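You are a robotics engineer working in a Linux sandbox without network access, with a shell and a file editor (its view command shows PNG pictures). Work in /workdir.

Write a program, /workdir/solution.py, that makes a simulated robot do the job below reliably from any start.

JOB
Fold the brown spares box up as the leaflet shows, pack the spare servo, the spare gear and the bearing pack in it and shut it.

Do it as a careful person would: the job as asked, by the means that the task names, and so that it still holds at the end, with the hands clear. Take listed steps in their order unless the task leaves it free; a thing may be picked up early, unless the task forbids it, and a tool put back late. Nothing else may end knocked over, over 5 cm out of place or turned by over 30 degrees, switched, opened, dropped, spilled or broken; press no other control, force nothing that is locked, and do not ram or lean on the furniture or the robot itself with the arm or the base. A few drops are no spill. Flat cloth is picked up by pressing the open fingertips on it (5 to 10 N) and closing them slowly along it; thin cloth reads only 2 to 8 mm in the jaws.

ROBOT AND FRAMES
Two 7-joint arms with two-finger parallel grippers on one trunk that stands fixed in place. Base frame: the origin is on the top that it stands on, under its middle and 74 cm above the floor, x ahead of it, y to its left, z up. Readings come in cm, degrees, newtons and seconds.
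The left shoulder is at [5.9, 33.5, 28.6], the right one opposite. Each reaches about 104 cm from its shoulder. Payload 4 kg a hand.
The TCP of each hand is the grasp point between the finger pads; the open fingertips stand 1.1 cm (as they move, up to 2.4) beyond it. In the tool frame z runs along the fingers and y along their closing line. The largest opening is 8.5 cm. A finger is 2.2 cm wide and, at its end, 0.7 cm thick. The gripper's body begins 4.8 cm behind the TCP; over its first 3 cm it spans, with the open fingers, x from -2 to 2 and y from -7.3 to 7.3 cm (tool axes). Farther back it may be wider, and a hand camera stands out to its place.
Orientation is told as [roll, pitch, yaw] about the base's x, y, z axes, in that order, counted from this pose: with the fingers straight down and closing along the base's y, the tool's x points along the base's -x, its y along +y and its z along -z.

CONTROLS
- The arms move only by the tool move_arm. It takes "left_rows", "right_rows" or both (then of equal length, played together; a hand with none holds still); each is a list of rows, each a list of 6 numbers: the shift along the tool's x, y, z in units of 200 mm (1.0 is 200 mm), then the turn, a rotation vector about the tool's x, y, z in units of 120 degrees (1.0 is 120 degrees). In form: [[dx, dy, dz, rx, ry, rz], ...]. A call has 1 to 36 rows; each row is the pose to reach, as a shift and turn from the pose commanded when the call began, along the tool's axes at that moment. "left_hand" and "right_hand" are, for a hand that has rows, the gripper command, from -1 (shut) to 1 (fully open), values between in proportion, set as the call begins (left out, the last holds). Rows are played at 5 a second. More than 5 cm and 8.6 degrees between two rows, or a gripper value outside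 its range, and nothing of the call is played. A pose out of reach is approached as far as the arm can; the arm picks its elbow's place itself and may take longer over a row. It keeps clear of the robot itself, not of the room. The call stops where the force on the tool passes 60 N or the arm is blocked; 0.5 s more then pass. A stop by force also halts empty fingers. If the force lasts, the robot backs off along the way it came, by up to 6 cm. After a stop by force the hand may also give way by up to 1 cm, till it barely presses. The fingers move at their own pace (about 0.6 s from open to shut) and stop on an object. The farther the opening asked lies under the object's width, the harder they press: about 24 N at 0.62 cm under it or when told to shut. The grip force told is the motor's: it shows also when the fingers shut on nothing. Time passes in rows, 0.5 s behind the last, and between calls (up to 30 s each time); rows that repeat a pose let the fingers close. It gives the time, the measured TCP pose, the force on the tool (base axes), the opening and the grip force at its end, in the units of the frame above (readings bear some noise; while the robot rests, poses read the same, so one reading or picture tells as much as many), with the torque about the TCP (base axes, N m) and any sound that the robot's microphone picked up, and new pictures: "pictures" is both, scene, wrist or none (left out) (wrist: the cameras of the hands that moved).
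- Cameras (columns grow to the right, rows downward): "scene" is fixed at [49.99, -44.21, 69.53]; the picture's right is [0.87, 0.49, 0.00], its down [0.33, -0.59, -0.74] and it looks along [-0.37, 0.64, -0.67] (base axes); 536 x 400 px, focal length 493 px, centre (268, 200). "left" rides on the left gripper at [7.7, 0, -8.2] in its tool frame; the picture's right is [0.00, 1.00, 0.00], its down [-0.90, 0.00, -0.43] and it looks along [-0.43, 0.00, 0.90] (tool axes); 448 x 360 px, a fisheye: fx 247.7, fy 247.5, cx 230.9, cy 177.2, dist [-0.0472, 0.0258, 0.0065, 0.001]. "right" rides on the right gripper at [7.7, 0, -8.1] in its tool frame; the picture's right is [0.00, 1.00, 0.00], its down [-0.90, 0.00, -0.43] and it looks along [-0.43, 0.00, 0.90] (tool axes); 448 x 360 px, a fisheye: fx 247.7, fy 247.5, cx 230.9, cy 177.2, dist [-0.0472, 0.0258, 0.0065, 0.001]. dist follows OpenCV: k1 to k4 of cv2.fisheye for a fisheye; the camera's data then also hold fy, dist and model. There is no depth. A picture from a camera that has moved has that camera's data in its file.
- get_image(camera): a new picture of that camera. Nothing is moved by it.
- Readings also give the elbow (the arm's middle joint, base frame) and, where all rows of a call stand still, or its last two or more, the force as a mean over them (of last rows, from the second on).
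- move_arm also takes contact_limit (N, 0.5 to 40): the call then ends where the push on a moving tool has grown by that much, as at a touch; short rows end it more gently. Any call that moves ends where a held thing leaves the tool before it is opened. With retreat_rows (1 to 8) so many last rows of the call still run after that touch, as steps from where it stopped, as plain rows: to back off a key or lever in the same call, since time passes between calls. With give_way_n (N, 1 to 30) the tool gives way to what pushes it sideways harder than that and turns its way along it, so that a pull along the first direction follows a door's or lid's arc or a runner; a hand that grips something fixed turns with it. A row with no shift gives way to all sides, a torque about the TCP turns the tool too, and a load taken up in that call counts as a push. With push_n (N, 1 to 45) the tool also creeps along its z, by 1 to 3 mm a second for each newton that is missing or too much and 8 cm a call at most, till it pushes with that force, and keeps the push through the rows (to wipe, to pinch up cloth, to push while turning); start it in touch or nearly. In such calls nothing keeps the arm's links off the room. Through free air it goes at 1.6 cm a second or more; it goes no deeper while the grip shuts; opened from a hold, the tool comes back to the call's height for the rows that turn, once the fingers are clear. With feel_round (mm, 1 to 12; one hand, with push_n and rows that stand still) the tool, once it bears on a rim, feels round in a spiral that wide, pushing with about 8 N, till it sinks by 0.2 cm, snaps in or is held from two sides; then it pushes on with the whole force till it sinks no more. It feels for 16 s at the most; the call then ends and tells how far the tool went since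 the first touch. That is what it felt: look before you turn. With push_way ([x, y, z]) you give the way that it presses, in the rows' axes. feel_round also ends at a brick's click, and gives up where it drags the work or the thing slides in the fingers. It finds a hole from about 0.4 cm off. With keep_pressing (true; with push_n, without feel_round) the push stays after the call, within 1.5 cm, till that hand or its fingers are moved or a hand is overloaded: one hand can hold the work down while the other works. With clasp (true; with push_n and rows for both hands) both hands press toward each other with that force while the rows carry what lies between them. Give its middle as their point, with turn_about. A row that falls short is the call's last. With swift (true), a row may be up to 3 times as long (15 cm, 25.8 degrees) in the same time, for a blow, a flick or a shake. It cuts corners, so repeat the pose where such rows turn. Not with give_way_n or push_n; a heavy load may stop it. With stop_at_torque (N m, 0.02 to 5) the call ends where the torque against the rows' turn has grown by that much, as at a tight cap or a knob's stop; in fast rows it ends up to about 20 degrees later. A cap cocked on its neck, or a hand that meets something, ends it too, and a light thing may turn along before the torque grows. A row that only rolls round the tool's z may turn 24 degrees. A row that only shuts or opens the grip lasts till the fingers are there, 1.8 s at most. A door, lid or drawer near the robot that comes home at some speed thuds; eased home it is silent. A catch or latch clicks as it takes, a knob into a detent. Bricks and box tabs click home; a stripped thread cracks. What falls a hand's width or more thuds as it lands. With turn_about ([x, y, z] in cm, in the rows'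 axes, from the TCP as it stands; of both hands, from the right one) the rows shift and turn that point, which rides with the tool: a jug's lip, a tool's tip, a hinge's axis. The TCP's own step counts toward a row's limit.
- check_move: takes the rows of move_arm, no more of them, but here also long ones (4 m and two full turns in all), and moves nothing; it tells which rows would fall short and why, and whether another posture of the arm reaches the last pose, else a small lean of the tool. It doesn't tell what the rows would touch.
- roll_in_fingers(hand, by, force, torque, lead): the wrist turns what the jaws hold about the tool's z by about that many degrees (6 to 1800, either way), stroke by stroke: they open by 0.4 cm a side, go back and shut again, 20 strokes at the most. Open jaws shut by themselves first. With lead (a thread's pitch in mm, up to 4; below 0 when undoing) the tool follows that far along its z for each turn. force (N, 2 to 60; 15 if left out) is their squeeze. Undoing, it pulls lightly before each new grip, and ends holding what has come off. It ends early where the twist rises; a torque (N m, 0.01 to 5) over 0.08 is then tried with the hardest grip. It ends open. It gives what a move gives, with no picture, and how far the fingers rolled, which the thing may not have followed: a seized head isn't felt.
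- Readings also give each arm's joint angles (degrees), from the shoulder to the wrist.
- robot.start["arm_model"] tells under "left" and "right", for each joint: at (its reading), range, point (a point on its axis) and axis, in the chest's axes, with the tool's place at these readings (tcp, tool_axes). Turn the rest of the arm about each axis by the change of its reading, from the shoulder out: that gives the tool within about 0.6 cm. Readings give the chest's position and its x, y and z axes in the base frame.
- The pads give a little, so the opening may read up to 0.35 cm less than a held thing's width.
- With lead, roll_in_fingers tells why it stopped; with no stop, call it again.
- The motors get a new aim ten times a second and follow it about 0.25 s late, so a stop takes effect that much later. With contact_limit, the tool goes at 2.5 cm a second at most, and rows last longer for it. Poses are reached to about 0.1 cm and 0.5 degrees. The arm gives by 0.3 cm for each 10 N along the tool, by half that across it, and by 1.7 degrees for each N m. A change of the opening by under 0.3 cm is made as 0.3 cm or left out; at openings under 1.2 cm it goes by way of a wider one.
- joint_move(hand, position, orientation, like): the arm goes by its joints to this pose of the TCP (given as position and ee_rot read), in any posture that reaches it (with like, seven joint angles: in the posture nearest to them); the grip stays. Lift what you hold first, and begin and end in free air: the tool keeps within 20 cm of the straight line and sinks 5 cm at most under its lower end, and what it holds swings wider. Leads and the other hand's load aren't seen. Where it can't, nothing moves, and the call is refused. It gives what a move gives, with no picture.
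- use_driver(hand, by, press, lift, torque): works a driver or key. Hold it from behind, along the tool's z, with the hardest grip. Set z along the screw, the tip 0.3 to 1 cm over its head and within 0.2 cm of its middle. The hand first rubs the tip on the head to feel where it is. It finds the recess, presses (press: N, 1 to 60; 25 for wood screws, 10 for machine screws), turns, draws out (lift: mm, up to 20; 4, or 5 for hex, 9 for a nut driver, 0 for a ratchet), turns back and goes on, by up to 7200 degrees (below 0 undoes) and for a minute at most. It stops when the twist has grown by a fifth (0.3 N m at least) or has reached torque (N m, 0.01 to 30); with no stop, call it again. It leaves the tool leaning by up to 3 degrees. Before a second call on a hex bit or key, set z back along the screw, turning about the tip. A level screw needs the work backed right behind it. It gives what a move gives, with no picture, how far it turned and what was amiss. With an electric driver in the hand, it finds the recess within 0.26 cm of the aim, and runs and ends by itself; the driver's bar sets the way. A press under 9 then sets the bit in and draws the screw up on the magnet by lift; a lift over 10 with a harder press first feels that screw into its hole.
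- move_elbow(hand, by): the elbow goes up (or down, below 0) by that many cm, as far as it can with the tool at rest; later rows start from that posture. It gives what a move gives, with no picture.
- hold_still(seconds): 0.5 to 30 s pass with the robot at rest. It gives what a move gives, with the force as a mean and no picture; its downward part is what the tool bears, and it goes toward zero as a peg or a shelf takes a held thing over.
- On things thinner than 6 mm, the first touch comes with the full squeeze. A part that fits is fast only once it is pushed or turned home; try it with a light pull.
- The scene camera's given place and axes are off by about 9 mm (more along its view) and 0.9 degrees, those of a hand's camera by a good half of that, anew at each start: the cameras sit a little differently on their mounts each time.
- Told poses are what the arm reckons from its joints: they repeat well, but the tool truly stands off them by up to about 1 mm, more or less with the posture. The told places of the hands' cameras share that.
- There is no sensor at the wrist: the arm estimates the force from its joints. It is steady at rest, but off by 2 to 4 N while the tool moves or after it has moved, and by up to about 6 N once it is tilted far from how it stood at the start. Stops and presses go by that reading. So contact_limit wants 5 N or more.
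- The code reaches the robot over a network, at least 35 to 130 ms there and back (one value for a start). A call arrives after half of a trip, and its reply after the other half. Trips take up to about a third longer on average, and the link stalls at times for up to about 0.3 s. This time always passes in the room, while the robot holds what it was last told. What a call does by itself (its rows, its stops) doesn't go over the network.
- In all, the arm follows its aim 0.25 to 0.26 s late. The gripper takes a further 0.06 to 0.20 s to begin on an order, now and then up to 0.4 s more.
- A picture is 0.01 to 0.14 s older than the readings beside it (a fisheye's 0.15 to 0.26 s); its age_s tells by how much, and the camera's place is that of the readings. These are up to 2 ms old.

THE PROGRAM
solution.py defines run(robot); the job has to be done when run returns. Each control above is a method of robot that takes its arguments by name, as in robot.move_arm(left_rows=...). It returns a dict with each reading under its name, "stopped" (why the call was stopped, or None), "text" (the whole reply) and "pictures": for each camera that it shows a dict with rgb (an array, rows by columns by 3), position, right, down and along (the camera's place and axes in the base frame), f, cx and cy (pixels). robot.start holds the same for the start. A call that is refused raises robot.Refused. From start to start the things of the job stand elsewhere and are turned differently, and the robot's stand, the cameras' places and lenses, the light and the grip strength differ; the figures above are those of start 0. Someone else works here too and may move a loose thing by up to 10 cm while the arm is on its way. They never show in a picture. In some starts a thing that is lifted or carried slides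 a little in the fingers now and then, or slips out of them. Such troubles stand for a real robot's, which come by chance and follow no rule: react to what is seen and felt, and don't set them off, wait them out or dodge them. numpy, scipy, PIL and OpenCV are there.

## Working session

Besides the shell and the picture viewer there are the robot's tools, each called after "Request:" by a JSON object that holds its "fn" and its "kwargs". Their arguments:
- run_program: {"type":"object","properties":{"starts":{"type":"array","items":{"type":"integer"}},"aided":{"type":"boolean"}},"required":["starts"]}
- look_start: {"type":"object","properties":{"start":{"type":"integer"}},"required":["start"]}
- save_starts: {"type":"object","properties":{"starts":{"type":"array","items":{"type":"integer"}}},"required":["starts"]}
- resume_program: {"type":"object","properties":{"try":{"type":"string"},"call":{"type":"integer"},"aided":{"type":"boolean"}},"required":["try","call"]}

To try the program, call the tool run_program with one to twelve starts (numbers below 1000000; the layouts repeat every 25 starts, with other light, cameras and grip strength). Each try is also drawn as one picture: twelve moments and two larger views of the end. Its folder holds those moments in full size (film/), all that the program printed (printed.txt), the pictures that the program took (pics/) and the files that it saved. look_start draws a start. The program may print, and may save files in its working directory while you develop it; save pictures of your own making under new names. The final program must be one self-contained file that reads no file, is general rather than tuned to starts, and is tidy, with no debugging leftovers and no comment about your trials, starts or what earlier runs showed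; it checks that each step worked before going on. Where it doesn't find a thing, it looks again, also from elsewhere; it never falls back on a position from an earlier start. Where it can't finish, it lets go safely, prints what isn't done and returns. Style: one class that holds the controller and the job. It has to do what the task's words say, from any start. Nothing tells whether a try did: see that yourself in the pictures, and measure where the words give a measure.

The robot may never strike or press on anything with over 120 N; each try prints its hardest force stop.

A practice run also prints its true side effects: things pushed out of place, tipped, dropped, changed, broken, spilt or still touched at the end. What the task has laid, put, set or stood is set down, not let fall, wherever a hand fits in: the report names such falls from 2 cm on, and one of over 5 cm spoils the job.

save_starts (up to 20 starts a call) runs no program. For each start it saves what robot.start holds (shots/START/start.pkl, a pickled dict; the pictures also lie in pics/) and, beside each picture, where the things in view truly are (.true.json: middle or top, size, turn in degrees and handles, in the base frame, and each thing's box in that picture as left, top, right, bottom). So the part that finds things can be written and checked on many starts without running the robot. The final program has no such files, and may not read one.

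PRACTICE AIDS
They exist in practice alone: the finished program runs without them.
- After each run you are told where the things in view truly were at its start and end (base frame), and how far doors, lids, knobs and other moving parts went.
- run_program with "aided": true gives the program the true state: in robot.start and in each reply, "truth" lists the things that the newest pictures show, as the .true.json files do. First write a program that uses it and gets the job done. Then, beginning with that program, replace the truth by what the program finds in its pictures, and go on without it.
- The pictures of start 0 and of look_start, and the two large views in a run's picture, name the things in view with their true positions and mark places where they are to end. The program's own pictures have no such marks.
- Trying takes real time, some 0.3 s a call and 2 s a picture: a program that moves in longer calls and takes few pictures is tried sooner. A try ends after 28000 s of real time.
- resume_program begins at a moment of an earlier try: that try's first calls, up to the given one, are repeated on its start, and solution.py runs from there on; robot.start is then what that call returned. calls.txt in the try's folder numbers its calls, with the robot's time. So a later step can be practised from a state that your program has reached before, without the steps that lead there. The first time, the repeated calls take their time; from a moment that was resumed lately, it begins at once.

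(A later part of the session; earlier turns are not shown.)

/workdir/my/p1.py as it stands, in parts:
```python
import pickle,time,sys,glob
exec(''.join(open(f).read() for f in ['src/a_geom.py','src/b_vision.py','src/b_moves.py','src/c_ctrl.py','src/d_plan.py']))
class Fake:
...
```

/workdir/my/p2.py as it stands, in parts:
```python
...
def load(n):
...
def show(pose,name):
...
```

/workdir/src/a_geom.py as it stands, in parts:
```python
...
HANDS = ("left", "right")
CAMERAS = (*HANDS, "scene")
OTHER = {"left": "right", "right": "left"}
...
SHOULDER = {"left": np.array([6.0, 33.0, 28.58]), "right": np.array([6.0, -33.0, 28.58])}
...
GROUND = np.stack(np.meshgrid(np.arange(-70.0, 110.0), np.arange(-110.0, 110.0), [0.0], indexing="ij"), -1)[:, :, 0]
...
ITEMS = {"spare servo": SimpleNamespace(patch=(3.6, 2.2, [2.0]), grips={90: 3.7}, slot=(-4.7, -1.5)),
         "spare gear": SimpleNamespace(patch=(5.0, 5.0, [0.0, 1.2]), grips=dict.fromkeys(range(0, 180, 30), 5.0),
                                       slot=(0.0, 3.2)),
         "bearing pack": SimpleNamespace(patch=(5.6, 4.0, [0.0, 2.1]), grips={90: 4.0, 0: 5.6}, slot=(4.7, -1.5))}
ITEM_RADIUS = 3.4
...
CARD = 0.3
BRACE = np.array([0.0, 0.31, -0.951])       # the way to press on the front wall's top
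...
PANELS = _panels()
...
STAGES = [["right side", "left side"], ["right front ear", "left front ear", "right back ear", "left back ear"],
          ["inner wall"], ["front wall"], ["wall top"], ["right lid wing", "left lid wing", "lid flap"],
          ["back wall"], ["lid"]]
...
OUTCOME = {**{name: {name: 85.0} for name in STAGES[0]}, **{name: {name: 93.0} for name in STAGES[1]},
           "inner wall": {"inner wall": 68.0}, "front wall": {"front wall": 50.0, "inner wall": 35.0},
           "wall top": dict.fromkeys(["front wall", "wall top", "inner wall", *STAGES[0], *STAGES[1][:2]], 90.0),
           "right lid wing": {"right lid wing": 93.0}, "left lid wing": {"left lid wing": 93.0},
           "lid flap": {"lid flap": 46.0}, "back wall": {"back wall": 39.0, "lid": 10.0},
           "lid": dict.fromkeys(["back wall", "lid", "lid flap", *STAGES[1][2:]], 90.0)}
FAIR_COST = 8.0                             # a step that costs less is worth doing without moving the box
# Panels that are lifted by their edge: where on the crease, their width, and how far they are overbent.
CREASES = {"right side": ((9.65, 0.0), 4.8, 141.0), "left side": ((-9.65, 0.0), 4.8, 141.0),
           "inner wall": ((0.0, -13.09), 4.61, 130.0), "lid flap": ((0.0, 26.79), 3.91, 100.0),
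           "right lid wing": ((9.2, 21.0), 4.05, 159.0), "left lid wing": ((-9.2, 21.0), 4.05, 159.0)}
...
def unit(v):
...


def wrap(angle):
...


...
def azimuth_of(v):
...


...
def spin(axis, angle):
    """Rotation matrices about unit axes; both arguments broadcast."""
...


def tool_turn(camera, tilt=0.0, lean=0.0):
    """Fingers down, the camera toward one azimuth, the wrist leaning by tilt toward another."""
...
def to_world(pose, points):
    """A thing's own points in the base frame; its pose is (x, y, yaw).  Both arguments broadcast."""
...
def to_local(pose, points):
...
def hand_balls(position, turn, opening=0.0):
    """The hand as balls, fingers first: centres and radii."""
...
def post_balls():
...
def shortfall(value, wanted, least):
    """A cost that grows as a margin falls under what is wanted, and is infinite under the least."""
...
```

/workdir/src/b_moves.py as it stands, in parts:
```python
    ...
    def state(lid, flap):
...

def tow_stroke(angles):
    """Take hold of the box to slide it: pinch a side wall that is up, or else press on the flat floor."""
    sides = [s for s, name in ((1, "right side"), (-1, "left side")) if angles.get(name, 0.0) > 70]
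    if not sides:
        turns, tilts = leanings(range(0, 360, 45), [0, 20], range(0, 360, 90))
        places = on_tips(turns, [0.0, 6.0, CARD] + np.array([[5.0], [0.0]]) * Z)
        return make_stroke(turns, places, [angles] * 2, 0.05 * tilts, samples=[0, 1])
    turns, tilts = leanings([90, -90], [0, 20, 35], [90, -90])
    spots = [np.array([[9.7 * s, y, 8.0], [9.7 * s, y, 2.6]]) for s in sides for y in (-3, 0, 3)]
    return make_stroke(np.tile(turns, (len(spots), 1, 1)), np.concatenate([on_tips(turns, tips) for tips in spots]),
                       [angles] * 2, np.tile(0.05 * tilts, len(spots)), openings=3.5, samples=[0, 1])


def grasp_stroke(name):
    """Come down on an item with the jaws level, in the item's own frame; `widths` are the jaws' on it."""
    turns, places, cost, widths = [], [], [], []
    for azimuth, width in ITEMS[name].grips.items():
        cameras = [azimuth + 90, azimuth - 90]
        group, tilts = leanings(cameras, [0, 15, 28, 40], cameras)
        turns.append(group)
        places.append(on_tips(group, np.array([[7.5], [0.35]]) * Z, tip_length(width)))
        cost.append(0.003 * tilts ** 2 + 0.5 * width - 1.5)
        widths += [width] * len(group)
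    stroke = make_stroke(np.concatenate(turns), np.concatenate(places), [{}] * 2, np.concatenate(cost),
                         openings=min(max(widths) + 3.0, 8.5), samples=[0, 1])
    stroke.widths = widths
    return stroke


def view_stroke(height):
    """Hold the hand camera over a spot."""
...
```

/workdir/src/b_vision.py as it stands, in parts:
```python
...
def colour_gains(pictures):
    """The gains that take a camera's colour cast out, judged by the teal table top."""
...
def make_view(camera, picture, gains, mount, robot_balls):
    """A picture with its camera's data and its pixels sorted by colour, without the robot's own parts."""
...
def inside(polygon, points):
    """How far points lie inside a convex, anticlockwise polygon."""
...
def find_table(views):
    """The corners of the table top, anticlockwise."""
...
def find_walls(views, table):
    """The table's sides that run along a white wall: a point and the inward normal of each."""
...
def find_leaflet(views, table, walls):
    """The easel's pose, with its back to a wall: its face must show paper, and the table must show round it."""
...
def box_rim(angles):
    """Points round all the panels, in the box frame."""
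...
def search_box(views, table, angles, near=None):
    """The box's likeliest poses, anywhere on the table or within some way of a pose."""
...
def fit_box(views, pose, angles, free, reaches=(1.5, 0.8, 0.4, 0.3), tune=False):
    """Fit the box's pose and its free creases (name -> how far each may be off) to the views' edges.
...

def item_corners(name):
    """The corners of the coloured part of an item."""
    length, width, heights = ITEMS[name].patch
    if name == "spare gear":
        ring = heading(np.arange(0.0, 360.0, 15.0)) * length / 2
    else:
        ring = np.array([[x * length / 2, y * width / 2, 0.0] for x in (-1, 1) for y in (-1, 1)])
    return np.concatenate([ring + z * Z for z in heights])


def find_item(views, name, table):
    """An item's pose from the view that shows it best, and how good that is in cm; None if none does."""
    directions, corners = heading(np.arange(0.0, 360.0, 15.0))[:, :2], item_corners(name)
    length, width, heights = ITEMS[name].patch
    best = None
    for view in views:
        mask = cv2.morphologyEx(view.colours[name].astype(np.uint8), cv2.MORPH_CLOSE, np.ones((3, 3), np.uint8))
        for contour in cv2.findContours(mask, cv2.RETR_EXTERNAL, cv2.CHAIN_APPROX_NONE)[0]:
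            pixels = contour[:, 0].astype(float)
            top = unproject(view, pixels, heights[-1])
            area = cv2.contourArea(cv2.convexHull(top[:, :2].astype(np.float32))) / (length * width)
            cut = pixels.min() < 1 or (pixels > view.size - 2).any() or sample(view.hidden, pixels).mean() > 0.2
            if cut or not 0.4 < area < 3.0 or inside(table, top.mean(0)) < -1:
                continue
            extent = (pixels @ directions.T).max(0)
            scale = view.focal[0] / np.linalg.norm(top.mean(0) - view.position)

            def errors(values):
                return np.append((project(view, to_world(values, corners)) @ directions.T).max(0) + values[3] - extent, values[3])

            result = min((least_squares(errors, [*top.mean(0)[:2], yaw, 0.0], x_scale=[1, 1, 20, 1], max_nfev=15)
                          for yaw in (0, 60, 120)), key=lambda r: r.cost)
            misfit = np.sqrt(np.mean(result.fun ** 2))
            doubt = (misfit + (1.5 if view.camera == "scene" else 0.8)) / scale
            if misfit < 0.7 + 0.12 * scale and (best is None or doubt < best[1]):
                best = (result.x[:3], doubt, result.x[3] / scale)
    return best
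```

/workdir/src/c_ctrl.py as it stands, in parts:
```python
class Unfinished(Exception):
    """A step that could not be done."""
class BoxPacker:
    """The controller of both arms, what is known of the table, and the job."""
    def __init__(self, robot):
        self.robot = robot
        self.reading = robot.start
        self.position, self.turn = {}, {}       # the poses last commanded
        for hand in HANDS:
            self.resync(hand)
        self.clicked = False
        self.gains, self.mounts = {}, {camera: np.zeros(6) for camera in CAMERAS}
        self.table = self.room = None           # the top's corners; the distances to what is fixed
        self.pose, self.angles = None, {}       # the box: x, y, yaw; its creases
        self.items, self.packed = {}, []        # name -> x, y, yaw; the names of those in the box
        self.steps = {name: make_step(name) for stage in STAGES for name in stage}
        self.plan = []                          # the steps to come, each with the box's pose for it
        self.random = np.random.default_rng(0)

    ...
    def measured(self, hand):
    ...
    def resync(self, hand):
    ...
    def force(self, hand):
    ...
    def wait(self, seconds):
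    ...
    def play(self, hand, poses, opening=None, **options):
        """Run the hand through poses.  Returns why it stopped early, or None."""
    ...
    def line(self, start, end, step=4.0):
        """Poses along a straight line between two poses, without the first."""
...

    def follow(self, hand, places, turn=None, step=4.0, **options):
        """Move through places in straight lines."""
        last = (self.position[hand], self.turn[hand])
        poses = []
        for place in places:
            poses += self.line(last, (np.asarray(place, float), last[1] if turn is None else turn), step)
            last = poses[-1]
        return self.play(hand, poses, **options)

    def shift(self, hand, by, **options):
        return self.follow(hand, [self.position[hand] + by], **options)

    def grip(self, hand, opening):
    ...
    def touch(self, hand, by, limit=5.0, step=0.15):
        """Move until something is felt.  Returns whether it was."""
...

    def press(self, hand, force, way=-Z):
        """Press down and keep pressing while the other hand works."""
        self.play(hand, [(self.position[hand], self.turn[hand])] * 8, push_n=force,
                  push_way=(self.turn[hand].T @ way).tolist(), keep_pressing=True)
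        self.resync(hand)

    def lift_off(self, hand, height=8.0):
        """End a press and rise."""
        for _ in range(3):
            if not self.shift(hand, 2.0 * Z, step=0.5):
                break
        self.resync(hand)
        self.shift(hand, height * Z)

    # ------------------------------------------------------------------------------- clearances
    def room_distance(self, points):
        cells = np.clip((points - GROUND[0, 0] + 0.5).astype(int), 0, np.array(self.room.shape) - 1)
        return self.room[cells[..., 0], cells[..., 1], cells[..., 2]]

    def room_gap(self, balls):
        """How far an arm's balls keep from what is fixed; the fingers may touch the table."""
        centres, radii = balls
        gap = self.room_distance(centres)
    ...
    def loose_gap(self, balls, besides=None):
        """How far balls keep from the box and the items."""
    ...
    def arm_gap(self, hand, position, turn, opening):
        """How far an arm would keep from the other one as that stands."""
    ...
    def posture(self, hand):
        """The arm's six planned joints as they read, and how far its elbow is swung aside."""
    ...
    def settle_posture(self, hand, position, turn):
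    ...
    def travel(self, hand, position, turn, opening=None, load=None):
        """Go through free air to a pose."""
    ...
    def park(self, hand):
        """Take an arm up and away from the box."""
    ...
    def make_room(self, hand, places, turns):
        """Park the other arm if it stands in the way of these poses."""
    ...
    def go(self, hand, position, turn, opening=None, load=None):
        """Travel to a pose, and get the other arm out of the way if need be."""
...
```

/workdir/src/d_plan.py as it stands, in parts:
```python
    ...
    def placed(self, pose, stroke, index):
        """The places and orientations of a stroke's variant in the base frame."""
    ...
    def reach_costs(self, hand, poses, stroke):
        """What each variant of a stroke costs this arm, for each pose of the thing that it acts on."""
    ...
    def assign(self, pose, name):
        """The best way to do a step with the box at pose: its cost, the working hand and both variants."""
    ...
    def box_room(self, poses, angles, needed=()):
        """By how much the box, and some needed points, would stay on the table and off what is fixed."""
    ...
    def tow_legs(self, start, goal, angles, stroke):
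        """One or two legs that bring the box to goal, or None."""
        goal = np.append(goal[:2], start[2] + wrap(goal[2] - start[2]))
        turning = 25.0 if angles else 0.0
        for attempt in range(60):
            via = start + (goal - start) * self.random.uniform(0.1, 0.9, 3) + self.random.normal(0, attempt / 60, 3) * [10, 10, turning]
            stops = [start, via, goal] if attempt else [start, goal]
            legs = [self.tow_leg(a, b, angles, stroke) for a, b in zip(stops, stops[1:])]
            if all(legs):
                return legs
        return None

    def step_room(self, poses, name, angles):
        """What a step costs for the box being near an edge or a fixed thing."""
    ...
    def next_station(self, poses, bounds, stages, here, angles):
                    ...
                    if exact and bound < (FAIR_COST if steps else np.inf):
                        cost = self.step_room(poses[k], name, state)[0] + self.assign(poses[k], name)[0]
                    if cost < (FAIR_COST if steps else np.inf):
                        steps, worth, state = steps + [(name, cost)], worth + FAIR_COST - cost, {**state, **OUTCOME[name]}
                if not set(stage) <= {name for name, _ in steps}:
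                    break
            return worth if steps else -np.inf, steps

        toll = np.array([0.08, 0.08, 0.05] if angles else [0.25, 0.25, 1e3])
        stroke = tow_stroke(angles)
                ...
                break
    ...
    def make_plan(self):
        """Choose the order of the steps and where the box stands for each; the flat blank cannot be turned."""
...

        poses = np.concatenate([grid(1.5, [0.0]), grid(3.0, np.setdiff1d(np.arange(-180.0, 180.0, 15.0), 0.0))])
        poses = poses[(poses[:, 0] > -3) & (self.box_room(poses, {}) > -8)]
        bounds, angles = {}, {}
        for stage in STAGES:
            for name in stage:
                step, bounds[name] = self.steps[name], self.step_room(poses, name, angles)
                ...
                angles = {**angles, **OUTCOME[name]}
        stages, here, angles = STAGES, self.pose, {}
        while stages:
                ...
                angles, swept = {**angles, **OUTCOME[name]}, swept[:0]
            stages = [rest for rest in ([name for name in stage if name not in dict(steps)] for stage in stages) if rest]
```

```bash
cd /workdir && python - <<'E'
s=open('src/c_ctrl.py').read()
old=s[s.index('    def follow('):s.index('    def shift(')]
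s=s.replace(old,'''    def follow(self, hand, places, turns=None, step=4.0, **options):
        """Move through places in straight lines."""
        poses = [(self.position[hand], self.turn[hand])]
        turns = np.broadcast_to(self.turn[hand] if turns is None else turns, (len(places), 3, 3))
        for place, turn in zip(places, turns):
            poses += self.line(poses[-1], (np.asarray(place, float), turn), step)
        return self.play(hand, poses[1:], **options)

''')
old=s[s.index('    def press('):s.index('    # ------------------------------------------------------------------------------- clearances')]
s=s.replace(old,'''    def push(self, hand, force, way, shifts, **options):
        """Push one way with a force while going through shifts, one for each row."""
        poses = [(self.position[hand] + shift, self.turn[hand]) for shift in shifts]
        self.play(hand, poses, push_n=force, push_way=(self.turn[hand].T @ way).tolist(), **options)
        self.resync(hand)

    def take_hold(self, hand, place, way, force):
        """Come down on the card and keep pressing while the other hand works."""
        self.follow(hand, [place - 0.8 * way])
        if not self.touch(hand, 1.8 * way):
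            raise Unfinished("the card was not felt under the holding hand")
        self.push(hand, force, way, np.zeros((8, 3)), keep_pressing=True)

    def let_go(self, hand, way=Z, rise=6.0):
        """End a press and draw back."""
        for _ in range(3):
            if not self.shift(hand, 2.0 * way, step=0.5):
                break
        self.resync(hand)
        self.shift(hand, rise * way)

''')
s=s.replace("        self.plan = []  ","        self.done = []                          # the steps that are done\n        self.plan = []  ")
open('src/c_ctrl.py','w').write(s)

s=open('src/d_plan.py').read()
s=s.replace('''        bounds, angles = {}, {}
        for stage in STAGES:
''','''        stages = remaining(STAGES, self.done)
        bounds, angles = {}, self.angles
        for stage in stages:
''')
s=s.replace("stages, here, angles = STAGES, self.pose, {}","self.plan, here, angles = [], self.pose, self.angles")
s=s.replace("stages = [rest for rest in ([name for name in stage if name not in dict(steps)] for stage in stages) if rest]","stages = remaining(stages, dict(steps))")
s=s.replace("25.0 if angles else 0.0","25.0 if raised_sides(angles) else 0.0").replace("[0.08, 0.08, 0.05] if angles else","[0.08, 0.08, 0.05] if raised_sides(angles) else")
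s=s.replace("self.box_room(poses, {}) > -8","self.box_room(poses, self.angles) > -8")
s+='''
    def in_the_way(self, spots):
        """By how much items at these spots would lie within the room that the plan still needs."""
        swept, rims = (np.concatenate([getattr(entry, part) for entry in self.plan]) for part in ("swept", "rim"))
        near = cdist(spots[:, :2], rims[:, :2]).min(1) - 5.0
        return ITEM_RADIUS - np.minimum(near, cdist(spots[:, :2], swept[:, :2]).min(1, initial=99.0) - 1.5)

    def grasp_costs(self, hand, name, poses, height=0.0):
        """What each way of grasping an item costs this arm, for each of its poses."""
        stroke = self.grasps[name]
        cost = self.reach_costs(hand, poses, stroke)
        k, i = np.nonzero(np.isfinite(cost))
        places = to_world(poses[k], stroke.places[i, -1]) + height * Z
        opening = stroke.widths[i].max(initial=0.0) + 1.2
        gap = self.loose_gap(hand_balls(places, spin(Z, poses[k, 2]) @ stroke.turns[i, -1], opening), besides=name)
        cost[k, i] += shortfall(gap, 1.2, -0.4)
        return cost

    def choose_grasp(self, name, goals, tolls, height):
        """The best hand, grasp and goal to move an item by, or None."""
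        costs = np.array([self.grasp_costs(hand, name, self.items[name][None]) + self.grasp_costs(hand, name, goals, height)
                          + tolls[:, None] for hand in HANDS])
        hand, goal, index = np.unravel_index(np.argmin(costs), costs.shape)
        return (HANDS[hand], index, goals[goal]) if costs.min() < np.inf else None

    def free_spots(self, name):
        """Poses on the bare table, out of the plan's way, where an item may wait."""
        spots = GROUND[::4, ::4].reshape(-1, 3)
        spots = spots[(inside(self.table, spots) > 6) & (self.room_distance(spots + 3 * Z) > 8)]
        spots = spots[(self.in_the_way(spots) < -1.5) & (cdist(spots, to_world(self.pose, box_rim(self.angles))).min(1) > 8)]
        spots = spots[self.loose_gap((spots[:, None], np.array([7.0])), besides=name) > 0]
        return np.concatenate([spots + yaw * Z for yaw in range(0, 360, 60)])
'''
open('src/d_plan.py','w').write(s)

s=open('src/b_moves.py').read()
s=s.replace('''def tow_stroke(angles):''','''def remaining(stages, done):
    return [rest for rest in ([name for name in stage if name not in done] for stage in stages) if rest]


def raised_sides(angles):
    return [s for s, name in ((1, "right side"), (-1, "left side")) if angles.get(name, 0.0) > 70]


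def tow_stroke(angles):''')
s=s.replace('''    sides = [s for s, name in ((1, "right side"), (-1, "left side")) if angles.get(name, 0.0) > 70]
    if not sides''','''    sides = raised_sides(angles)
    if not sides''')
s=s.replace("    stroke.widths = widths\n","    stroke.widths = np.array(widths)\n")
open('src/b_moves.py','w').write(s)
s=open('src/c_ctrl.py').read()
s=s.replace("        self.done = []  ","        self.grasps = {name: grasp_stroke(name) for name in ITEMS}\n        self.done = []  ")
open('src/c_ctrl.py','w').write(s)
s=open('src/a_geom.py').read()
s=s.replace('''FAIR_COST = 8.0''','''# A step has worked if its crease stays at this angle or more.
ENOUGH = {**dict.fromkeys(STAGES[0], 74.0), **dict.fromkeys(STAGES[1], 82.0), "inner wall": 52.0, "front wall": 35.0,
          "wall top": 70.0, "right lid wing": 86.0, "left lid wing": 86.0, "lid flap": 28.0, "back wall": 27.0, "lid": 82.0}
FAIR_COST = 8.0''')
open('src/a_geom.py','w').write(s)
E
cat > src/e_see.py <<'E'

    # ----------------------------------------------------------------------------------- seeing
    def robot_balls(self):
        return [np.concatenate(part) for part in zip(post_balls(), *map(self.standing_balls, HANDS))]

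    def shoot(self, cameras=CAMERAS):
        """Pictures with the arms at rest, each with where the robot's parts were."""
        self.wait(0.5)
        return [(camera, self.robot.get_image(camera=camera)["pictures"][camera], self.robot_balls()) for camera in cameras]

    def views_of(self, shots):
        return [make_view(camera, picture, self.gains[camera], self.mounts[camera], balls) for camera, picture, balls in shots]

    def peek(self, hand, spot, height, earlier):
        """Take a hand's camera over a spot, turned unlike the earlier times, which it adds to."""
        stroke = view_stroke(height)
        pose = np.array([spot[0], spot[1], 0.0])
        places, turns = self.placed(pose, stroke, slice(None))
        cost = self.reach_costs(hand, pose, stroke)[0] + shortfall(self.loose_gap(hand_balls(places[:, 0], turns[:, 0])), 4.0, 2.0)
        for turn in earlier:
            cost += 6.0 * np.maximum(turns[:, 0, :, 0] @ turn[:, 0], 0.0)
        best = np.argmin(cost)
        if cost[best] == np.inf:
            return []
        self.go(hand, places[best, 0], turns[best, 0])
        earlier.append(turns[best, 0])
        return self.shoot([hand])

    def lookouts(self, spot):
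        """Pictures from one high place after another, those near a spot first."""
        spots = GROUND[::22, ::22].reshape(-1, 3)
        spots = spots[inside(self.table, spots) > 0]
        for place in spots[np.argsort(np.linalg.norm(spots[:, :2] - spot[:2], axis=-1))]:
            for hand in sorted(HANDS, key=lambda hand: abs(np.linalg.norm(place - SHOULDER[hand]) - 50.0)):
                shots = self.peek(hand, place, 30.0, [])
                if shots:
                    yield shots
                    break

    def survey(self):
        """Find the table, the leaflet, the blank and the items from high up."""
        shots = [(camera, picture, self.robot_balls()) for camera, picture in self.robot.start["pictures"].items()]
        perches = {}
        for hand in HANDS:
            offset = (self.position[hand] - SHOULDER[hand]) * [1, 1, 0]
            perches[hand] = SHOULDER[hand] * [1, 1, 0] + np.clip(np.linalg.norm(offset), 32.0, 40.0) * unit(offset) + 44.0 * Z
            self.follow(hand, [self.position[hand] + 6.0 * Z, perches[hand]])
        shots += self.shoot(HANDS)
        for twist in (0.0, 50.0, -50.0):
            for hand, perch in perches.items():
                self.settle_posture(hand, perch, tool_turn(azimuth_of(perch - SHOULDER[hand]) + twist))
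            shots += self.shoot()
            self.gains = {camera: colour_gains([picture for name, picture, _ in shots if name == camera]) for camera in CAMERAS}
            views = self.views_of(shots)
            self.table = find_table(views)
            if self.table is not None:
                break
        else:
            raise Unfinished("the table was not seen")
        walls = find_walls(views, self.table)
        self.room = room_distances(find_leaflet(views, self.table, walls), walls)
        fit = locate_box(views, self.table, {})
        more = self.lookouts(fit.pose)
        while not is_sound(fit):
            views += self.views_of(next(more, None) or self.give_up("the blank was not found"))
            fit = locate_box(views, self.table, {})
        self.calibrate(views, fit.pose)
        self.see_items(views)
        for name in ITEMS:
            if name not in self.items:
                self.seek_item(name)

    @staticmethod
    def give_up(reason):
        raise Unfinished(reason)

    def calibrate(self, views, pose):
        """Fit the flat blank together with the errors of the cameras' mounts."""
        fit = fit_box(views, pose, {}, {}, tune=True)
        self.pose = fit.pose
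        self.mounts.update({view.camera: view.mount for view in views})

    def study_blank(self):
        """Look at the flat blank closely from several sides, to know both hand cameras well."""
        shots = []
        for hand in HANDS:
            earlier = []
            for spot, height in (((0, -8, 0), 16.0), ((0, 14, 0), 18.0), ((0, 2, 0), 22.0)):
                shots += self.peek(hand, to_world(self.pose, spot), height, earlier)
        shots += self.shoot(["scene"])
        self.calibrate(self.views_of(shots), self.pose)

    def see_items(self, views):
        """Note the items that the views show.  Returns their names."""
        seen = []
        for name in ITEMS:
            found = find_item(views, name, self.table)
            if found:
                pose, doubt = found
                old = self.items.get(name)
                if old is None or doubt < 0.25 or np.linalg.norm(pose[:2] - old[:2]) > 1.0 + 3.0 * doubt:
                    near = 0.0 if old is None else old[2]
                    pose[2] = 0.0 if name == "spare gear" else near + wrap(2 * (pose[2] - near)) / 2
                    self.items[name] = pose
                seen.append(name)
        return seen

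    def seek_item(self, name):
        """Look for an item from other places."""
        for shots in self.lookouts(self.items.get(name, np.zeros(3))):
            if name in self.see_items(self.views_of(shots)):
                return
        raise Unfinished(f"the {name} was not found")

    def look(self, outcome=None):
        """Bring the box's pose up to date and, after a step, the creases that it was to change."""
        guesses = [{**self.angles, **outcome}, self.angles] if outcome else [self.angles]
        free = dict.fromkeys(outcome or (), 12.0)
        views, more = self.views_of(self.shoot()), self.lookouts(self.pose)
        for attempt in range(5):
            fit = max((fit_box(views, self.pose, angles, free) for angles in guesses), key=merit)
            if not is_sound(fit):
                fit = max((locate_box(views, self.table, angles, free, self.pose) for angles in guesses), key=merit)
            if is_sound(fit):
                self.pose, self.angles = fit.pose, fit.angles
                self.see_items(views)
                return
            views = views[-3:] + self.views_of(next(more, []))
        raise Unfinished("the box was lost from sight")
E
cat > src/f_job.py <<'E'

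    # ----------------------------------------------------------------------------- moving things
    def has_moved(self, before, after):
        return np.abs(wrap(after - before)) @ [1.0, 1.0, 0.2] > 2.0

    def tow(self, goal):
        """Slide the box one leg nearer to goal."""
        stroke = tow_stroke(self.angles)
        pinch = bool(raised_sides(self.angles))
        legs = self.tow_legs(self.pose, goal if pinch else np.append(goal[:2], self.pose[2]), self.angles, stroke)
        if legs is None:
            self.make_plan()
            return
        hand, index, poses = legs[0].hand, legs[0].index, legs[0].poses
        places = to_world(poses, stroke.places[index, 1])
        turns = spin(Z, poses[:, 2]) @ stroke.turns[index, 1]
        self.make_room(hand, places, turns)
        self.go(hand, to_world(self.pose, stroke.places[index, 0]), turns[0], opening=stroke.openings[0])
        self.look()
        if self.has_moved(poses[0], self.pose):
            return
        (over, down), (turn, _) = self.placed(self.pose, stroke, index)
        if pinch:
            self.follow(hand, [over, down], turn)
            self.grip(hand, 0.0)
            if 0.12 < self.opening(hand) < 0.8:
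                self.follow(hand, places[1:], turns[1:], step=1.5)
                self.pose = self.pose_held(hand, stroke, index)
            self.release(hand, stroke.openings[0])
        else:
            way = np.append(poses[-1, :2] - self.pose[:2], 0.0)
            way *= min(1.0, 13.0 / np.linalg.norm(way))
            slip = 0.3 * way
            self.follow(hand, [over - slip / 2, down - slip / 2 + 0.7 * Z], turn)
            self.touch(hand, -1.7 * Z)
            shifts = np.linspace(0.0 * way, way + slip, int(np.linalg.norm(way + slip) / 0.65) + 2)
            self.push(hand, 12.0, -Z, [*np.zeros((5, 3)), *shifts, shifts[-1]])
            self.let_go(hand)
            self.pose = self.pose + way
        self.look()

    def pose_held(self, hand, stroke, index):
        """The box's pose, from that of the hand that pinches it."""
        position, turn = self.measured(hand)
        yaw = azimuth_of((turn @ stroke.turns[index, 1].T)[:, 0])
        return np.append((position - to_world([0, 0, yaw], stroke.places[index, 1]))[:2], yaw)

    def release(self, hand, opening):
        """Open the fingers and rise."""
        for _ in range(2):
            self.grip(hand, opening)
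        self.shift(hand, 7.0 * Z)

    def carry(self, name, goals, tolls, height=0.0):
        """Pick an item up and set it down at the best of some poses.  Returns False if no arm can."""
        stroke = self.grasps[name]
        choice = self.choose_grasp(name, goals, tolls, height)
        if choice is None:
            return False
        hand, index, goal = choice
        width, before = stroke.widths[index], self.items[name]
        places, turns = self.placed(before, stroke, index)
        self.go(hand, places[0], turns[0], opening=min(width + 3.0, 8.5))
        if name not in self.see_items(self.views_of(self.shoot([hand]))):
            self.seek_item(name)
            return True
        if self.has_moved(before, self.items[name]):
            return True
        (over, down), (turn, _) = self.placed(self.items[name], stroke, index)
        (above, set_down), (end_turn, _) = self.placed(goal, stroke, index)
        self.make_room(hand, np.array([above, set_down]), end_turn)
        self.follow(hand, [over, down + 3.0 * Z], turn)
        self.touch(hand, -3.0 * Z, limit=10.0, step=0.5)
        self.grip(hand, width - 1.0)

        def holding():
            return -0.7 < self.opening(hand) - width < 0.9

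        if holding() and not self.shift(hand, over - down):
            try:
                self.go(hand, above + height * Z, end_turn, load=name)
            except Unfinished:
                if holding():
                    raise
        if holding():
            self.follow(hand, [self.position[hand] * [1, 1, 0] + (set_down[2] + height + 2.5) * Z])
            self.touch(hand, -2.6 * Z, limit=8.0, step=0.3)
        self.release(hand, width + 1.4)
        if name not in self.see_items(self.views_of(self.shoot())):
            self.seek_item(name)
        return True

    def clear_items(self):
        """Move the items that lie where the box or the hands will have to go."""
        for name in ITEMS:
            for _ in range(5):
                if name in self.packed or self.in_the_way(self.items[name][None])[0] <= 0:
                    break
                spots = self.free_spots(name)
                if not self.carry(name, spots, 0.1 * np.linalg.norm(spots[:, :2] - self.items[name][:2], axis=-1)):
                    break

    def pack(self, name):
        """Put an item on its place on the box's floor."""
        for _ in range(8):
            x, y, _ = np.abs(to_local(self.pose, self.items[name] * [1, 1, 0]))
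            if x < 6.8 and y < 4.6:
                self.packed.append(name)
                return
            slot = to_world(self.pose, [*ITEMS[name].slot, 0.0])
            if not self.carry(name, slot + np.arange(0.0, 360.0, 30.0)[:, None] * Z, np.zeros(12), CARD):
                spots = self.free_spots(name)
                reach = np.max([self.grasp_costs(hand, name, spots).min(-1) for hand in HANDS], 0)
                if not self.carry(name, spots, reach):
                    break
        raise Unfinished(f"the {name} could not be packed")

    # ---------------------------------------------------------------------------------- folding
    def reach_station(self):
        """Get the box to where the next step can be done.  Returns the working hand and both variants."""
        for _ in range(14):
            self.clear_items()
            entry = self.plan[0]
            cost, *choice = self.assign(self.pose, entry.name)
            cost += self.step_room(self.pose, entry.name, self.angles)[0]
            off = np.linalg.norm(self.pose[:2] - entry.pose[:2])
            if cost < max(entry.cost + 2.5, FAIR_COST) and off < 3.0:
                return choice
            if off < 0.7 and (abs(wrap(self.pose[2] - entry.pose[2])) < 2.0 or not raised_sides(self.angles)):
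                self.make_plan()
            else:
                self.tow(entry.pose)
        raise Unfinished("the box could not be moved to where the arms reach it")

    def engage(self):
        """Bring both hands over their places for the next step.  Returns the working hand and both paths."""
        for _ in range(4):
            hand, i, k = self.reach_station()
            step, before = self.steps[self.plan[0].name], self.pose
            moves = [(OTHER[hand], step.hold, k), (hand, step.work, i)]
            hovers = {arm: [part[0] for part in self.placed(before, stroke, index)] for arm, stroke, index in moves}
            if self.arm_gap(OTHER[hand], *hovers[OTHER[hand]], 0.0) < 2.0:
                moves.reverse()
            arm, stroke, _ = moves[0]
            self.go(arm, *hovers[arm], opening=stroke.openings[0])
            arm, stroke, _ = moves[1]
            try:
                self.travel(arm, *hovers[arm], opening=stroke.openings[0])
            except Unfinished:
                for arm in HANDS:
                    self.park(arm)
                continue
            self.look()
            if not self.has_moved(before, self.pose):
                return hand, self.placed(self.pose, step.work, i), self.placed(self.pose, step.hold, k)
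        raise Unfinished("the hands could not be brought to the box")

    def overbend(self, hand, seconds):
        """Make up for the arm's give at the end of a swing, and stay there while the crease sets."""
        goal = self.position[hand]
        for _ in range(2):
            lag = goal - self.measured(hand)[0]
            if np.linalg.norm(lag) > 0.12 and np.linalg.norm(self.force(hand)) < 20.0:
                self.shift(hand, lag * min(1.0, 0.7 / np.linalg.norm(lag)))
        self.wait(seconds)

    def swing_panel(self, name, hand, places, turns, attempt):
        """Crease a panel or an ear, then let it spring back under the fingers."""
        swing = np.array([state[name] for state in self.steps[name].work.states])
        outward = spin(Z, self.pose[2]) @ PANELS[name][2]
        if name in CREASES:
            places = places - np.outer((np.arange(len(swing)) > 1) * np.clip(1 - swing / 60, 0, 1), 0.15 * attempt * outward)
        self.follow(hand, places[1:], turns[1:])
        self.overbend(hand, {"inner wall": 3.0, "lid flap": 0.5}.get(name, 15.0))
        self.follow(hand, places[swing > 0.4 * swing[-1]][::-2])
        self.shift(hand, (1.5 * outward if name in CREASES else 0.0) + 0.5 * Z)

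    def raise_front_wall(self, hand, places, turns):
        self.follow(hand, places[1:2], turns[1:2])
        self.grip(hand, 0.0)
        if self.opening(hand) > 0.12:
            self.follow(hand, places[2:])
            self.wait(5.0)
            self.follow(hand, places[-1:-8:-1])
        for _ in range(2):
            self.grip(hand, 4.0)

    def latch_inner_wall(self, hand, places, turns, attempt):
        """Roll the inner wall over, press it against the ears and rub it down until its tabs click home."""
        inward = spin(Z, self.pose[2]) @ Y
        self.follow(hand, places[1:5], turns[1:5], step=1.0)
        self.follow(hand, places[5:], step=0.4)
        self.clicked = False
        down = np.clip(np.arange(-10, 24) * 0.1, 0.0, 1.9)
        self.push(hand, 27.0 + 2.0 * attempt, -inward, -down[:, None] * Z)
        self.let_go(hand, unit(inward + Z), 1.5)

    def raise_back_wall(self, hand, places, turns):
        self.follow(hand, places[1:3], turns[1:3], step=1.0)
        self.follow(hand, places[3:])
        self.wait(15.0)
        self.follow(hand, places[:12:-1])
        self.shift(hand, spin(Z, self.pose[2]) @ [0.0, 3.0, 3.0])

    def shut_lid(self, rear, paths):
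        front, phases, frame = OTHER[rear], self.steps["lid"].work.phases, spin(Z, self.pose[2])

        def part(hand, phase, step, **options):
            places, turns = paths[hand]
            return self.follow(hand, places[phases == phase], turns[phases == phase], step=step, **options)

        self.take_hold(front, paths[front][0][1], frame @ BRACE, 35.0)
        part(rear, "push", 2.0)
        self.let_go(front, -frame @ BRACE, 0.2)
        part(front, "unbrace", 2.0)
        part(front, "reach", 4.0)
        part(front, "take", 0.5)
        part(rear, "stop", 3.0)
        tucked = not part(front, "tuck", 0.3, contact_limit=18.0)
        part(front, "leave", 0.15)
        part(front, "over", 2.0)
        if tucked and not part(front, "press", 0.2, contact_limit=20.0):
            self.wait(15.0)
        self.shift(front, 3.0 * Z, step=0.3)
        self.shift(rear, frame @ [0.0, 2.0, 0.0], step=0.3)
        self.shift(front, 7.0 * Z)
        self.shift(rear, 10.0 * Z)

    def fold_next(self, attempt):
        """Try the next step of the plan once.  Returns its name and whether it worked."""
        hand, (places, turns), held = self.engage()
        name = self.plan[0].name
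        if name == "lid":
            self.shut_lid(hand, {hand: (places, turns), OTHER[hand]: held})
        else:
            self.follow(hand, places[:1], turns[:1])
            self.follow(OTHER[hand], held[0][:1], held[1][:1])
            self.take_hold(OTHER[hand], held[0][-1], -Z, 45.0 if name == "wall top" else 38.0)
            if name == "front wall":
                self.raise_front_wall(hand, places, turns)
            elif name == "wall top":
                self.latch_inner_wall(hand, places, turns, attempt)
            elif name == "back wall":
                self.raise_back_wall(hand, places, turns)
            else:
                self.swing_panel(name, hand, places, turns, attempt)
            self.shift(hand, 6.0 * Z)
            self.let_go(OTHER[hand])
        self.look(OUTCOME[name])
        return name, self.angles.get(name, 0.0) >= ENOUGH[name]

    # ---------------------------------------------------------------------------------- the job
    def do_job(self):
        self.survey()
        self.make_plan()
        self.reach_station()
        self.study_blank()
        self.do_steps()

    def do_steps(self):
        attempt = 0
        while self.plan:
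            if self.plan[0].name == "lid":
                self.reach_station()
                for name in ITEMS:
                    if name not in self.packed:
                        self.pack(name)
            name, worked = self.fold_next(attempt)
            attempt = 0 if worked else attempt + 1
            if worked:
                self.done.append(self.plan.pop(0).name)
            elif attempt == 4:
                raise Unfinished(f"the {name} did not stay folded")
        for hand in HANDS:
            self.park(hand)
E
python - <<'E'
s=open('/workdir/src/b_vision.py').read()
s=s.replace("best = (result.x[:3], doubt, result.x[3] / scale)","best = (result.x[:3], doubt)")
s=s.replace('''def item_corners''','''def merit(fit):
    return sum(fit.found.values()) - 2 * sum(fit.missing.values())


def is_sound(fit):
    found, missing = sum(fit.found.values()), sum(fit.missing.values())
    return found > 60 and missing < 0.15 * found and max(fit.doubt["x"], fit.doubt["y"]) < 0.3


def locate_box(views, table, angles, free=(), near=None):
    """Search for the box, and fit the likeliest of its poses."""
    fits = (fit_box(views, pose, angles, {}, reaches=(1.5, 0.8)) for pose in search_box(views, table, angles, near)[:3])
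    return fit_box(views, max(fits, key=merit).pose, angles, dict(free))


def item_corners''')
open('/workdir/src/b_vision.py','w').write(s)
E
cat > my/dev.py <<'E'


# ---- dev only
import pickle, time, base64, zlib, traceback
np.set_printoptions(suppress=True, linewidth=200, precision=1)
USE_TRUTH = False
REC = []
class Spy:
    def __init__(s, robot):
        s._r = robot; s.start = robot.start; s.Refused = robot.Refused; s.n = 0; s.T = {}; s.fresh = set(); s.note(robot.start)
    def note(s, o):
        for t in o.get('truth', []): s.T[t['name']] = t; s.fresh.add(t['name'])
    def __getattr__(s, k):
        f = getattr(s._r, k)
        def g(**a):
            s.n += 1; o = f(**a); s.note(o); t = o.get('text', '')
            for l in t.split('\n'):
                if 'heard' in l: print('   ', s.n, l[:100])
                if 'out of reach' in l: print('   ', s.n, 'SHORT', l[:200])
            st = o.get('stopped')
            if st and 'as was asked' not in st: print('   ', s.n, 'STOP', st[:150])
            return o
        return g
    def box(s):
        t = s.T.get('brown spares box')
        if t is None: return None, {}
        return np.array([*t['centre'][:2], t['yaw']]), {n[17:]: t['now'] for n, t in s.T.items() if 'now' in t and n in s.fresh and n.startswith('brown')}
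def short(n): return ''.join(x[0] for x in n.split()) if ' ' in n else n
def wrapm(name, fn):
    old = getattr(BoxPacker, name); setattr(BoxPacker, name, lambda s, *a, **k: fn(old, s, *a, **k))
def _shoot(old, s, *a, **k):
    s.robot.fresh = set(); out = old(s, *a, **k); s.shots = out; return out
wrapm('shoot', _shoot)
def _look(old, s, outcome=None):
    prior = (s.pose.copy(), dict(s.angles)); err = None
    if USE_TRUTH:
        V = s.views_of(s.shoot()); G = [{**s.angles, **outcome}, s.angles] if outcome else [s.angles]
        fit = max((fit_box(V, s.pose, a, dict.fromkeys(outcome or (), 12.0)) for a in G), key=merit); s.pose, s.angles = fit.pose, fit.angles; s.see_items(V)
        info = f'f{sum(fit.found.values())} m{sum(fit.missing.values())}'
    else:
        old(s, outcome); info = ''
    p, A = s.robot.box()
    if p is not None:
        REC.append(dict(shots=[(c, {**q, 'rgb': cv2.imencode('.jpg', q['rgb'], [1, 97])[1]}, b) for c, q, b in s.shots], prior=prior, outcome=outcome, truth=(p, A), gains=s.gains, mounts=dict(s.mounts), table=s.table,
                        items={n: s.robot.T.get(n) for n in ITEMS}, n=s.robot.n))
        d = wrap(s.pose - p)
        if outcome or np.abs(d) @ [1, 1, .2] > 0.5:
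            print('  look', s.robot.n, p, 'err', d.round(2).tolist(), info, {short(k): (round(float(s.angles.get(k, 0))), round(v)) for k, v in A.items() if k in (outcome or ()) or abs(v - s.angles.get(k, 0)) > 6}, s.robot.T['brown spares box']['tilt'] or '')
        if USE_TRUTH:
            s.pose = np.array([*p[:2], p[2] + np.clip(d[2], -.5, .5)]); s.angles = {**s.angles, **A}
    elif outcome: print('  look', s.robot.n, s.pose, {short(k): round(float(s.angles.get(k, 0))) for k in outcome})
wrapm('look', _look)
def _plan(old, s):
    t = time.time(); old(s); o = ''; last = None
    for p in s.plan:
        if last is None or (p.pose != last).any(): o += f' | {p.pose.round()}'
        last = p.pose; o += f" {short(p.name)}:{p.cost:.0f}"
    print('plan', s.pose.round(), f'{time.time() - t:.0f}s', o)
wrapm('make_plan', _plan)
def _tow(old, s, goal):
    a = s.pose; old(s, goal); print('  tow', s.robot.n, a.round(), '->', s.pose, 'goal', goal.round())
wrapm('tow', _tow)
def _carry(old, s, name, *a):
    p = s.items[name]; r = old(s, name, *a); t = s.robot.T.get(name)
    print('  carry', s.robot.n, name, p.round(), '->', s.items[name], r, t and (t['centre'], t['tilt'])); return r
wrapm('carry', _carry)
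KEYS = ('gains', 'mounts', 'table', 'pose', 'angles', 'items', 'packed', 'done', 'plan')
STATES = {}
def keep(s):
    STATES[s.robot.n + getattr(s, 'n0', 0)] = pickle.dumps(({k: getattr(s, k) for k in KEYS}, ROOM, s.position, s.turn))
def _fold(old, s, attempt):
    keep(s); print(f'== {s.robot.n + getattr(s, "n0", 0)} {s.plan[0].name} t={s.reading["t"]:.0f}'); return old(s, attempt)
wrapm('fold_next', _fold)
def _pack(old, s, name):
    keep(s); print(f'== {s.robot.n + getattr(s, "n0", 0)} pack {name}'); return old(s, name)
wrapm('pack', _pack)
def _over(old, s, hand, seconds):
    old(s, hand, seconds)
    if VERBOSE: print('  top', hand, s.force(hand), 'j3', s.posture(hand)[1])
wrapm('overbend', _over)
VERBOSE = False
ROOM = None; _rd = room_distances
def room_distances(*a):
    global ROOM
    ROOM = a; return _rd(*a)
def dev_run(robot, body, state=None):
    global ROOM
    b = BoxPacker(Spy(robot)); t0 = time.time()
    if state:
        b.n0, blob = state; d, ROOM, b.position, b.turn = pickle.loads(zlib.decompress(base64.b64decode(blob))); b.__dict__.update(d); b.room = _rd(*ROOM)
    try: body(b); print('FINISHED')
    except Unfinished as e: print('UNFINISHED', e, b.robot.n); print(''.join(traceback.format_tb(e.__traceback__)[-3:])[-600:])
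    finally:
        print(f't={b.reading["t"]:.0f} calls={b.robot.n} real={time.time() - t0:.0f}')
        pickle.dump(REC, open('rec.pkl', 'wb')); pickle.dump(STATES, open('states.pkl', 'wb'))
E
cat > my/mk.sh <<'E'
# usage: mk.sh script [run call]
cd /workdir; cat src/*.py my/dev.py > solution.py
python - "$2" "$3" >> solution.py <<'F'
import sys,pickle,glob,zlib,base64
if sys.argv[1]:
    S=pickle.load(open(glob.glob(f'runs/{sys.argv[1]}*/states.pkl')[0],'rb')); n=int(sys.argv[2])
    print('STATE =',(n,base64.b64encode(zlib.compress(S[n]))))
else: print('STATE = None')
F
cat my/$1.py >> solution.py; python -m py_compile solution.py
E
cat > my/jt.py <<'E'
USE_TRUTH = True; VERBOSE = True
def run(robot): dev_run(robot, BoxPacker.do_steps if STATE else BoxPacker.do_job, STATE)
E
cat > my/jv.py <<'E'
def run(robot): dev_run(robot, BoxPacker.do_steps if STATE else BoxPacker.do_job, STATE)
E
sh my/mk.sh jt; python -m pyflakes solution.py 2>&1 | head; ls src
```

```text
python3.13: No module named pyflakes
a_geom.py
b_moves.py
b_vision.py
c_ctrl.py
d_plan.py
e_see.py
f_job.py
```

Request:
{"fn": "run_program", "kwargs": {"starts": [22], "aided": true}}

```text
start 22: the program crashed; ended at 25 s after 11 calls; force stops 0; side effects: none; picture: runs/056_start22/film.png
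truly, at the start (base frame, cm): brown spares box middle [25.5, -21.3, 0.2], turned 12.0 degrees; spare servo middle [25.2, -60.3, 1.0], turned 97.0 degrees; brown spares box inside top [25.4, -21.1, 0.3], turned 12.0 degrees; spare gear middle [26.5, -52.2, 1.0], turned 30.0 degrees; bearing pack middle [26.1, 18.0, 1.1], turned -119.0 degrees; brown spares box inner wall middle [28.7, -36.5, 0.2], turned to 0.0 degrees (shut 90.0, open 0.0); brown spares box right front ear middle [39.4, -28.8, 0.2], turned to -0.0 degrees (shut 90.0, open 0.0); brown spares box wall top middle [28.1, -33.8, 0.2], turned to -0.0 degrees (shut 90.0, open 0.0); brown spares box front wall middle [27.5, -31.1, 0.2], turned to -0.0 degrees (shut 90.0, open 0.0); brown spares box right back ear middle [35.2, -9.0, 0.2], turned to 0.0 degrees (shut 90.0, open 0.0); brown spares box right lid wing middle [32.1, 0.5, 0.2], turned to 0.0 degrees (shut 90.0, open 0.0); brown spares box right side middle [37.3, -18.8, 0.2], turned to 0.0 degrees (shut 90.0, open 0.0); brown spares box left front ear middle [15.8, -33.8, 0.2], turned to -0.0 degrees (shut 90.0, open 0.0); brown spares box back wall middle [23.4, -11.4, 0.2], turned to -0.0 degrees (shut 90.0, open 0.0); brown spares box lid middle [21.4, -2.1, 0.2], turned to 0.0 degrees (shut 90.0, open 0.0)
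truly, at the end (base frame, cm): brown spares box middle [25.5, -21.3, 0.2], turned 12.0 degrees; spare servo middle [25.2, -60.3, 1.0], turned 97.0 degrees; brown spares box inside top [25.4, -21.1, 0.3], turned 12.0 degrees; spare gear middle [26.5, -52.2, 1.0], turned 30.0 degrees; bearing pack middle [26.1, 18.0, 1.1], turned -119.0 degrees
truly, parts that move: brown spares box inner wall turns from 90 (shut) to 0 (open) degrees: 0 at the start, 0 to 0 on the way, 0 at the end; brown spares box right front ear turns from 90 (shut) to 0 (open) degrees: -0 at the start, -0 to -0 on the way, -0 at the end; brown spares box wall top turns from 90 (shut) to 0 (open) degrees: -0 at the start, -0 to -0 on the way, -0 at the end; brown spares box front wall turns from 90 (shut) to 0 (open) degrees: -0 at the start, -0 to -0 on the way, -0 at the end; brown spares box right back ear turns from 90 (shut) to 0 (open) degrees: 0 at the start, 0 to 0 on the way, 0 at the end; brown spares box right lid wing turns from 90 (shut) to 0 (open) degrees: 0 at the start, 0 to 0 on the way, 0 at the end; brown spares box right side turns from 90 (shut) to 0 (open) degrees: 0 at the start, 0 to 0 on the way, 0 at the end; brown spares box left front ear turns from 90 (shut) to 0 (open) degrees: -0 at the start, -0 to -0 on the way, -0 at the end
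urvey
    self.see_items(views)
    ~~~~~~~~~~~~~~^^^^^^^
  File "solution.py", line 1396, in see_items
    found = find_item(views, name, self.table)
  File "solution.py", line 888, in find_item
    result = min((least_squares(errors, [*top.mean(0)[:2], yaw, 0.0], x_scale=[1, 1, 20, 1], max_nfev=15)
                  for yaw in (0, 60, 120)), key=lambda r: r.cost)
  File "solution.py", line 888, in <genexpr>
    result = min((least_squares(errors, [*top.mean(0)[:2], yaw, 0.0], x_scale=[1, 1, 20, 1], max_nfev=15)
                  ~~~~~~~~~~~~~^^^^^^^^^^^^^^^^^^^^^^^^^^^^^^^^^^^^^^^^^^^^^^^^^^^^^^^^^^^^^^^^^^^^^^^^^^
    return func(*args, **kwargs)
    vector_fun = VectorFunction(
        fun_wrapped,
    ...<6 lines>...
        workers=workers
    )
    self._update_fun()
    ~~~~~~~~~~~~~~~~^^
    self.f = self.fun_wrapped(xp_copy(self.x))
             ~~~~~~~~~~~~~~~~^^^^^^^^^^^^^^^^^
    return np.atleast_1d(self.fun(x))
                         ~~~~~~~~^^^
    return self.f(x, *self.args, **self.kwargs)
           ~~~~~~^^^^^^^^^^^^^^^^^^^^^^^^^^^^^^
  File "solution.py", line 886, in errors
    return np.append((project(view, to_world(values, corners)) @ directions.T).max(0) + values[3] - extent, values[3])
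                                    ~~~~~~~~^^^^^^^^^^^^^^^^^
  File "solution.py", line 146, in to_world
    (x0, y0, yaw), (x, y, z) = (np.moveaxis(np.asarray(v, float), -1, 0) for v in (pose, points))
    ^^^^^^^^^^^^^
ValueError: too many values to unpack (expected 3)
```

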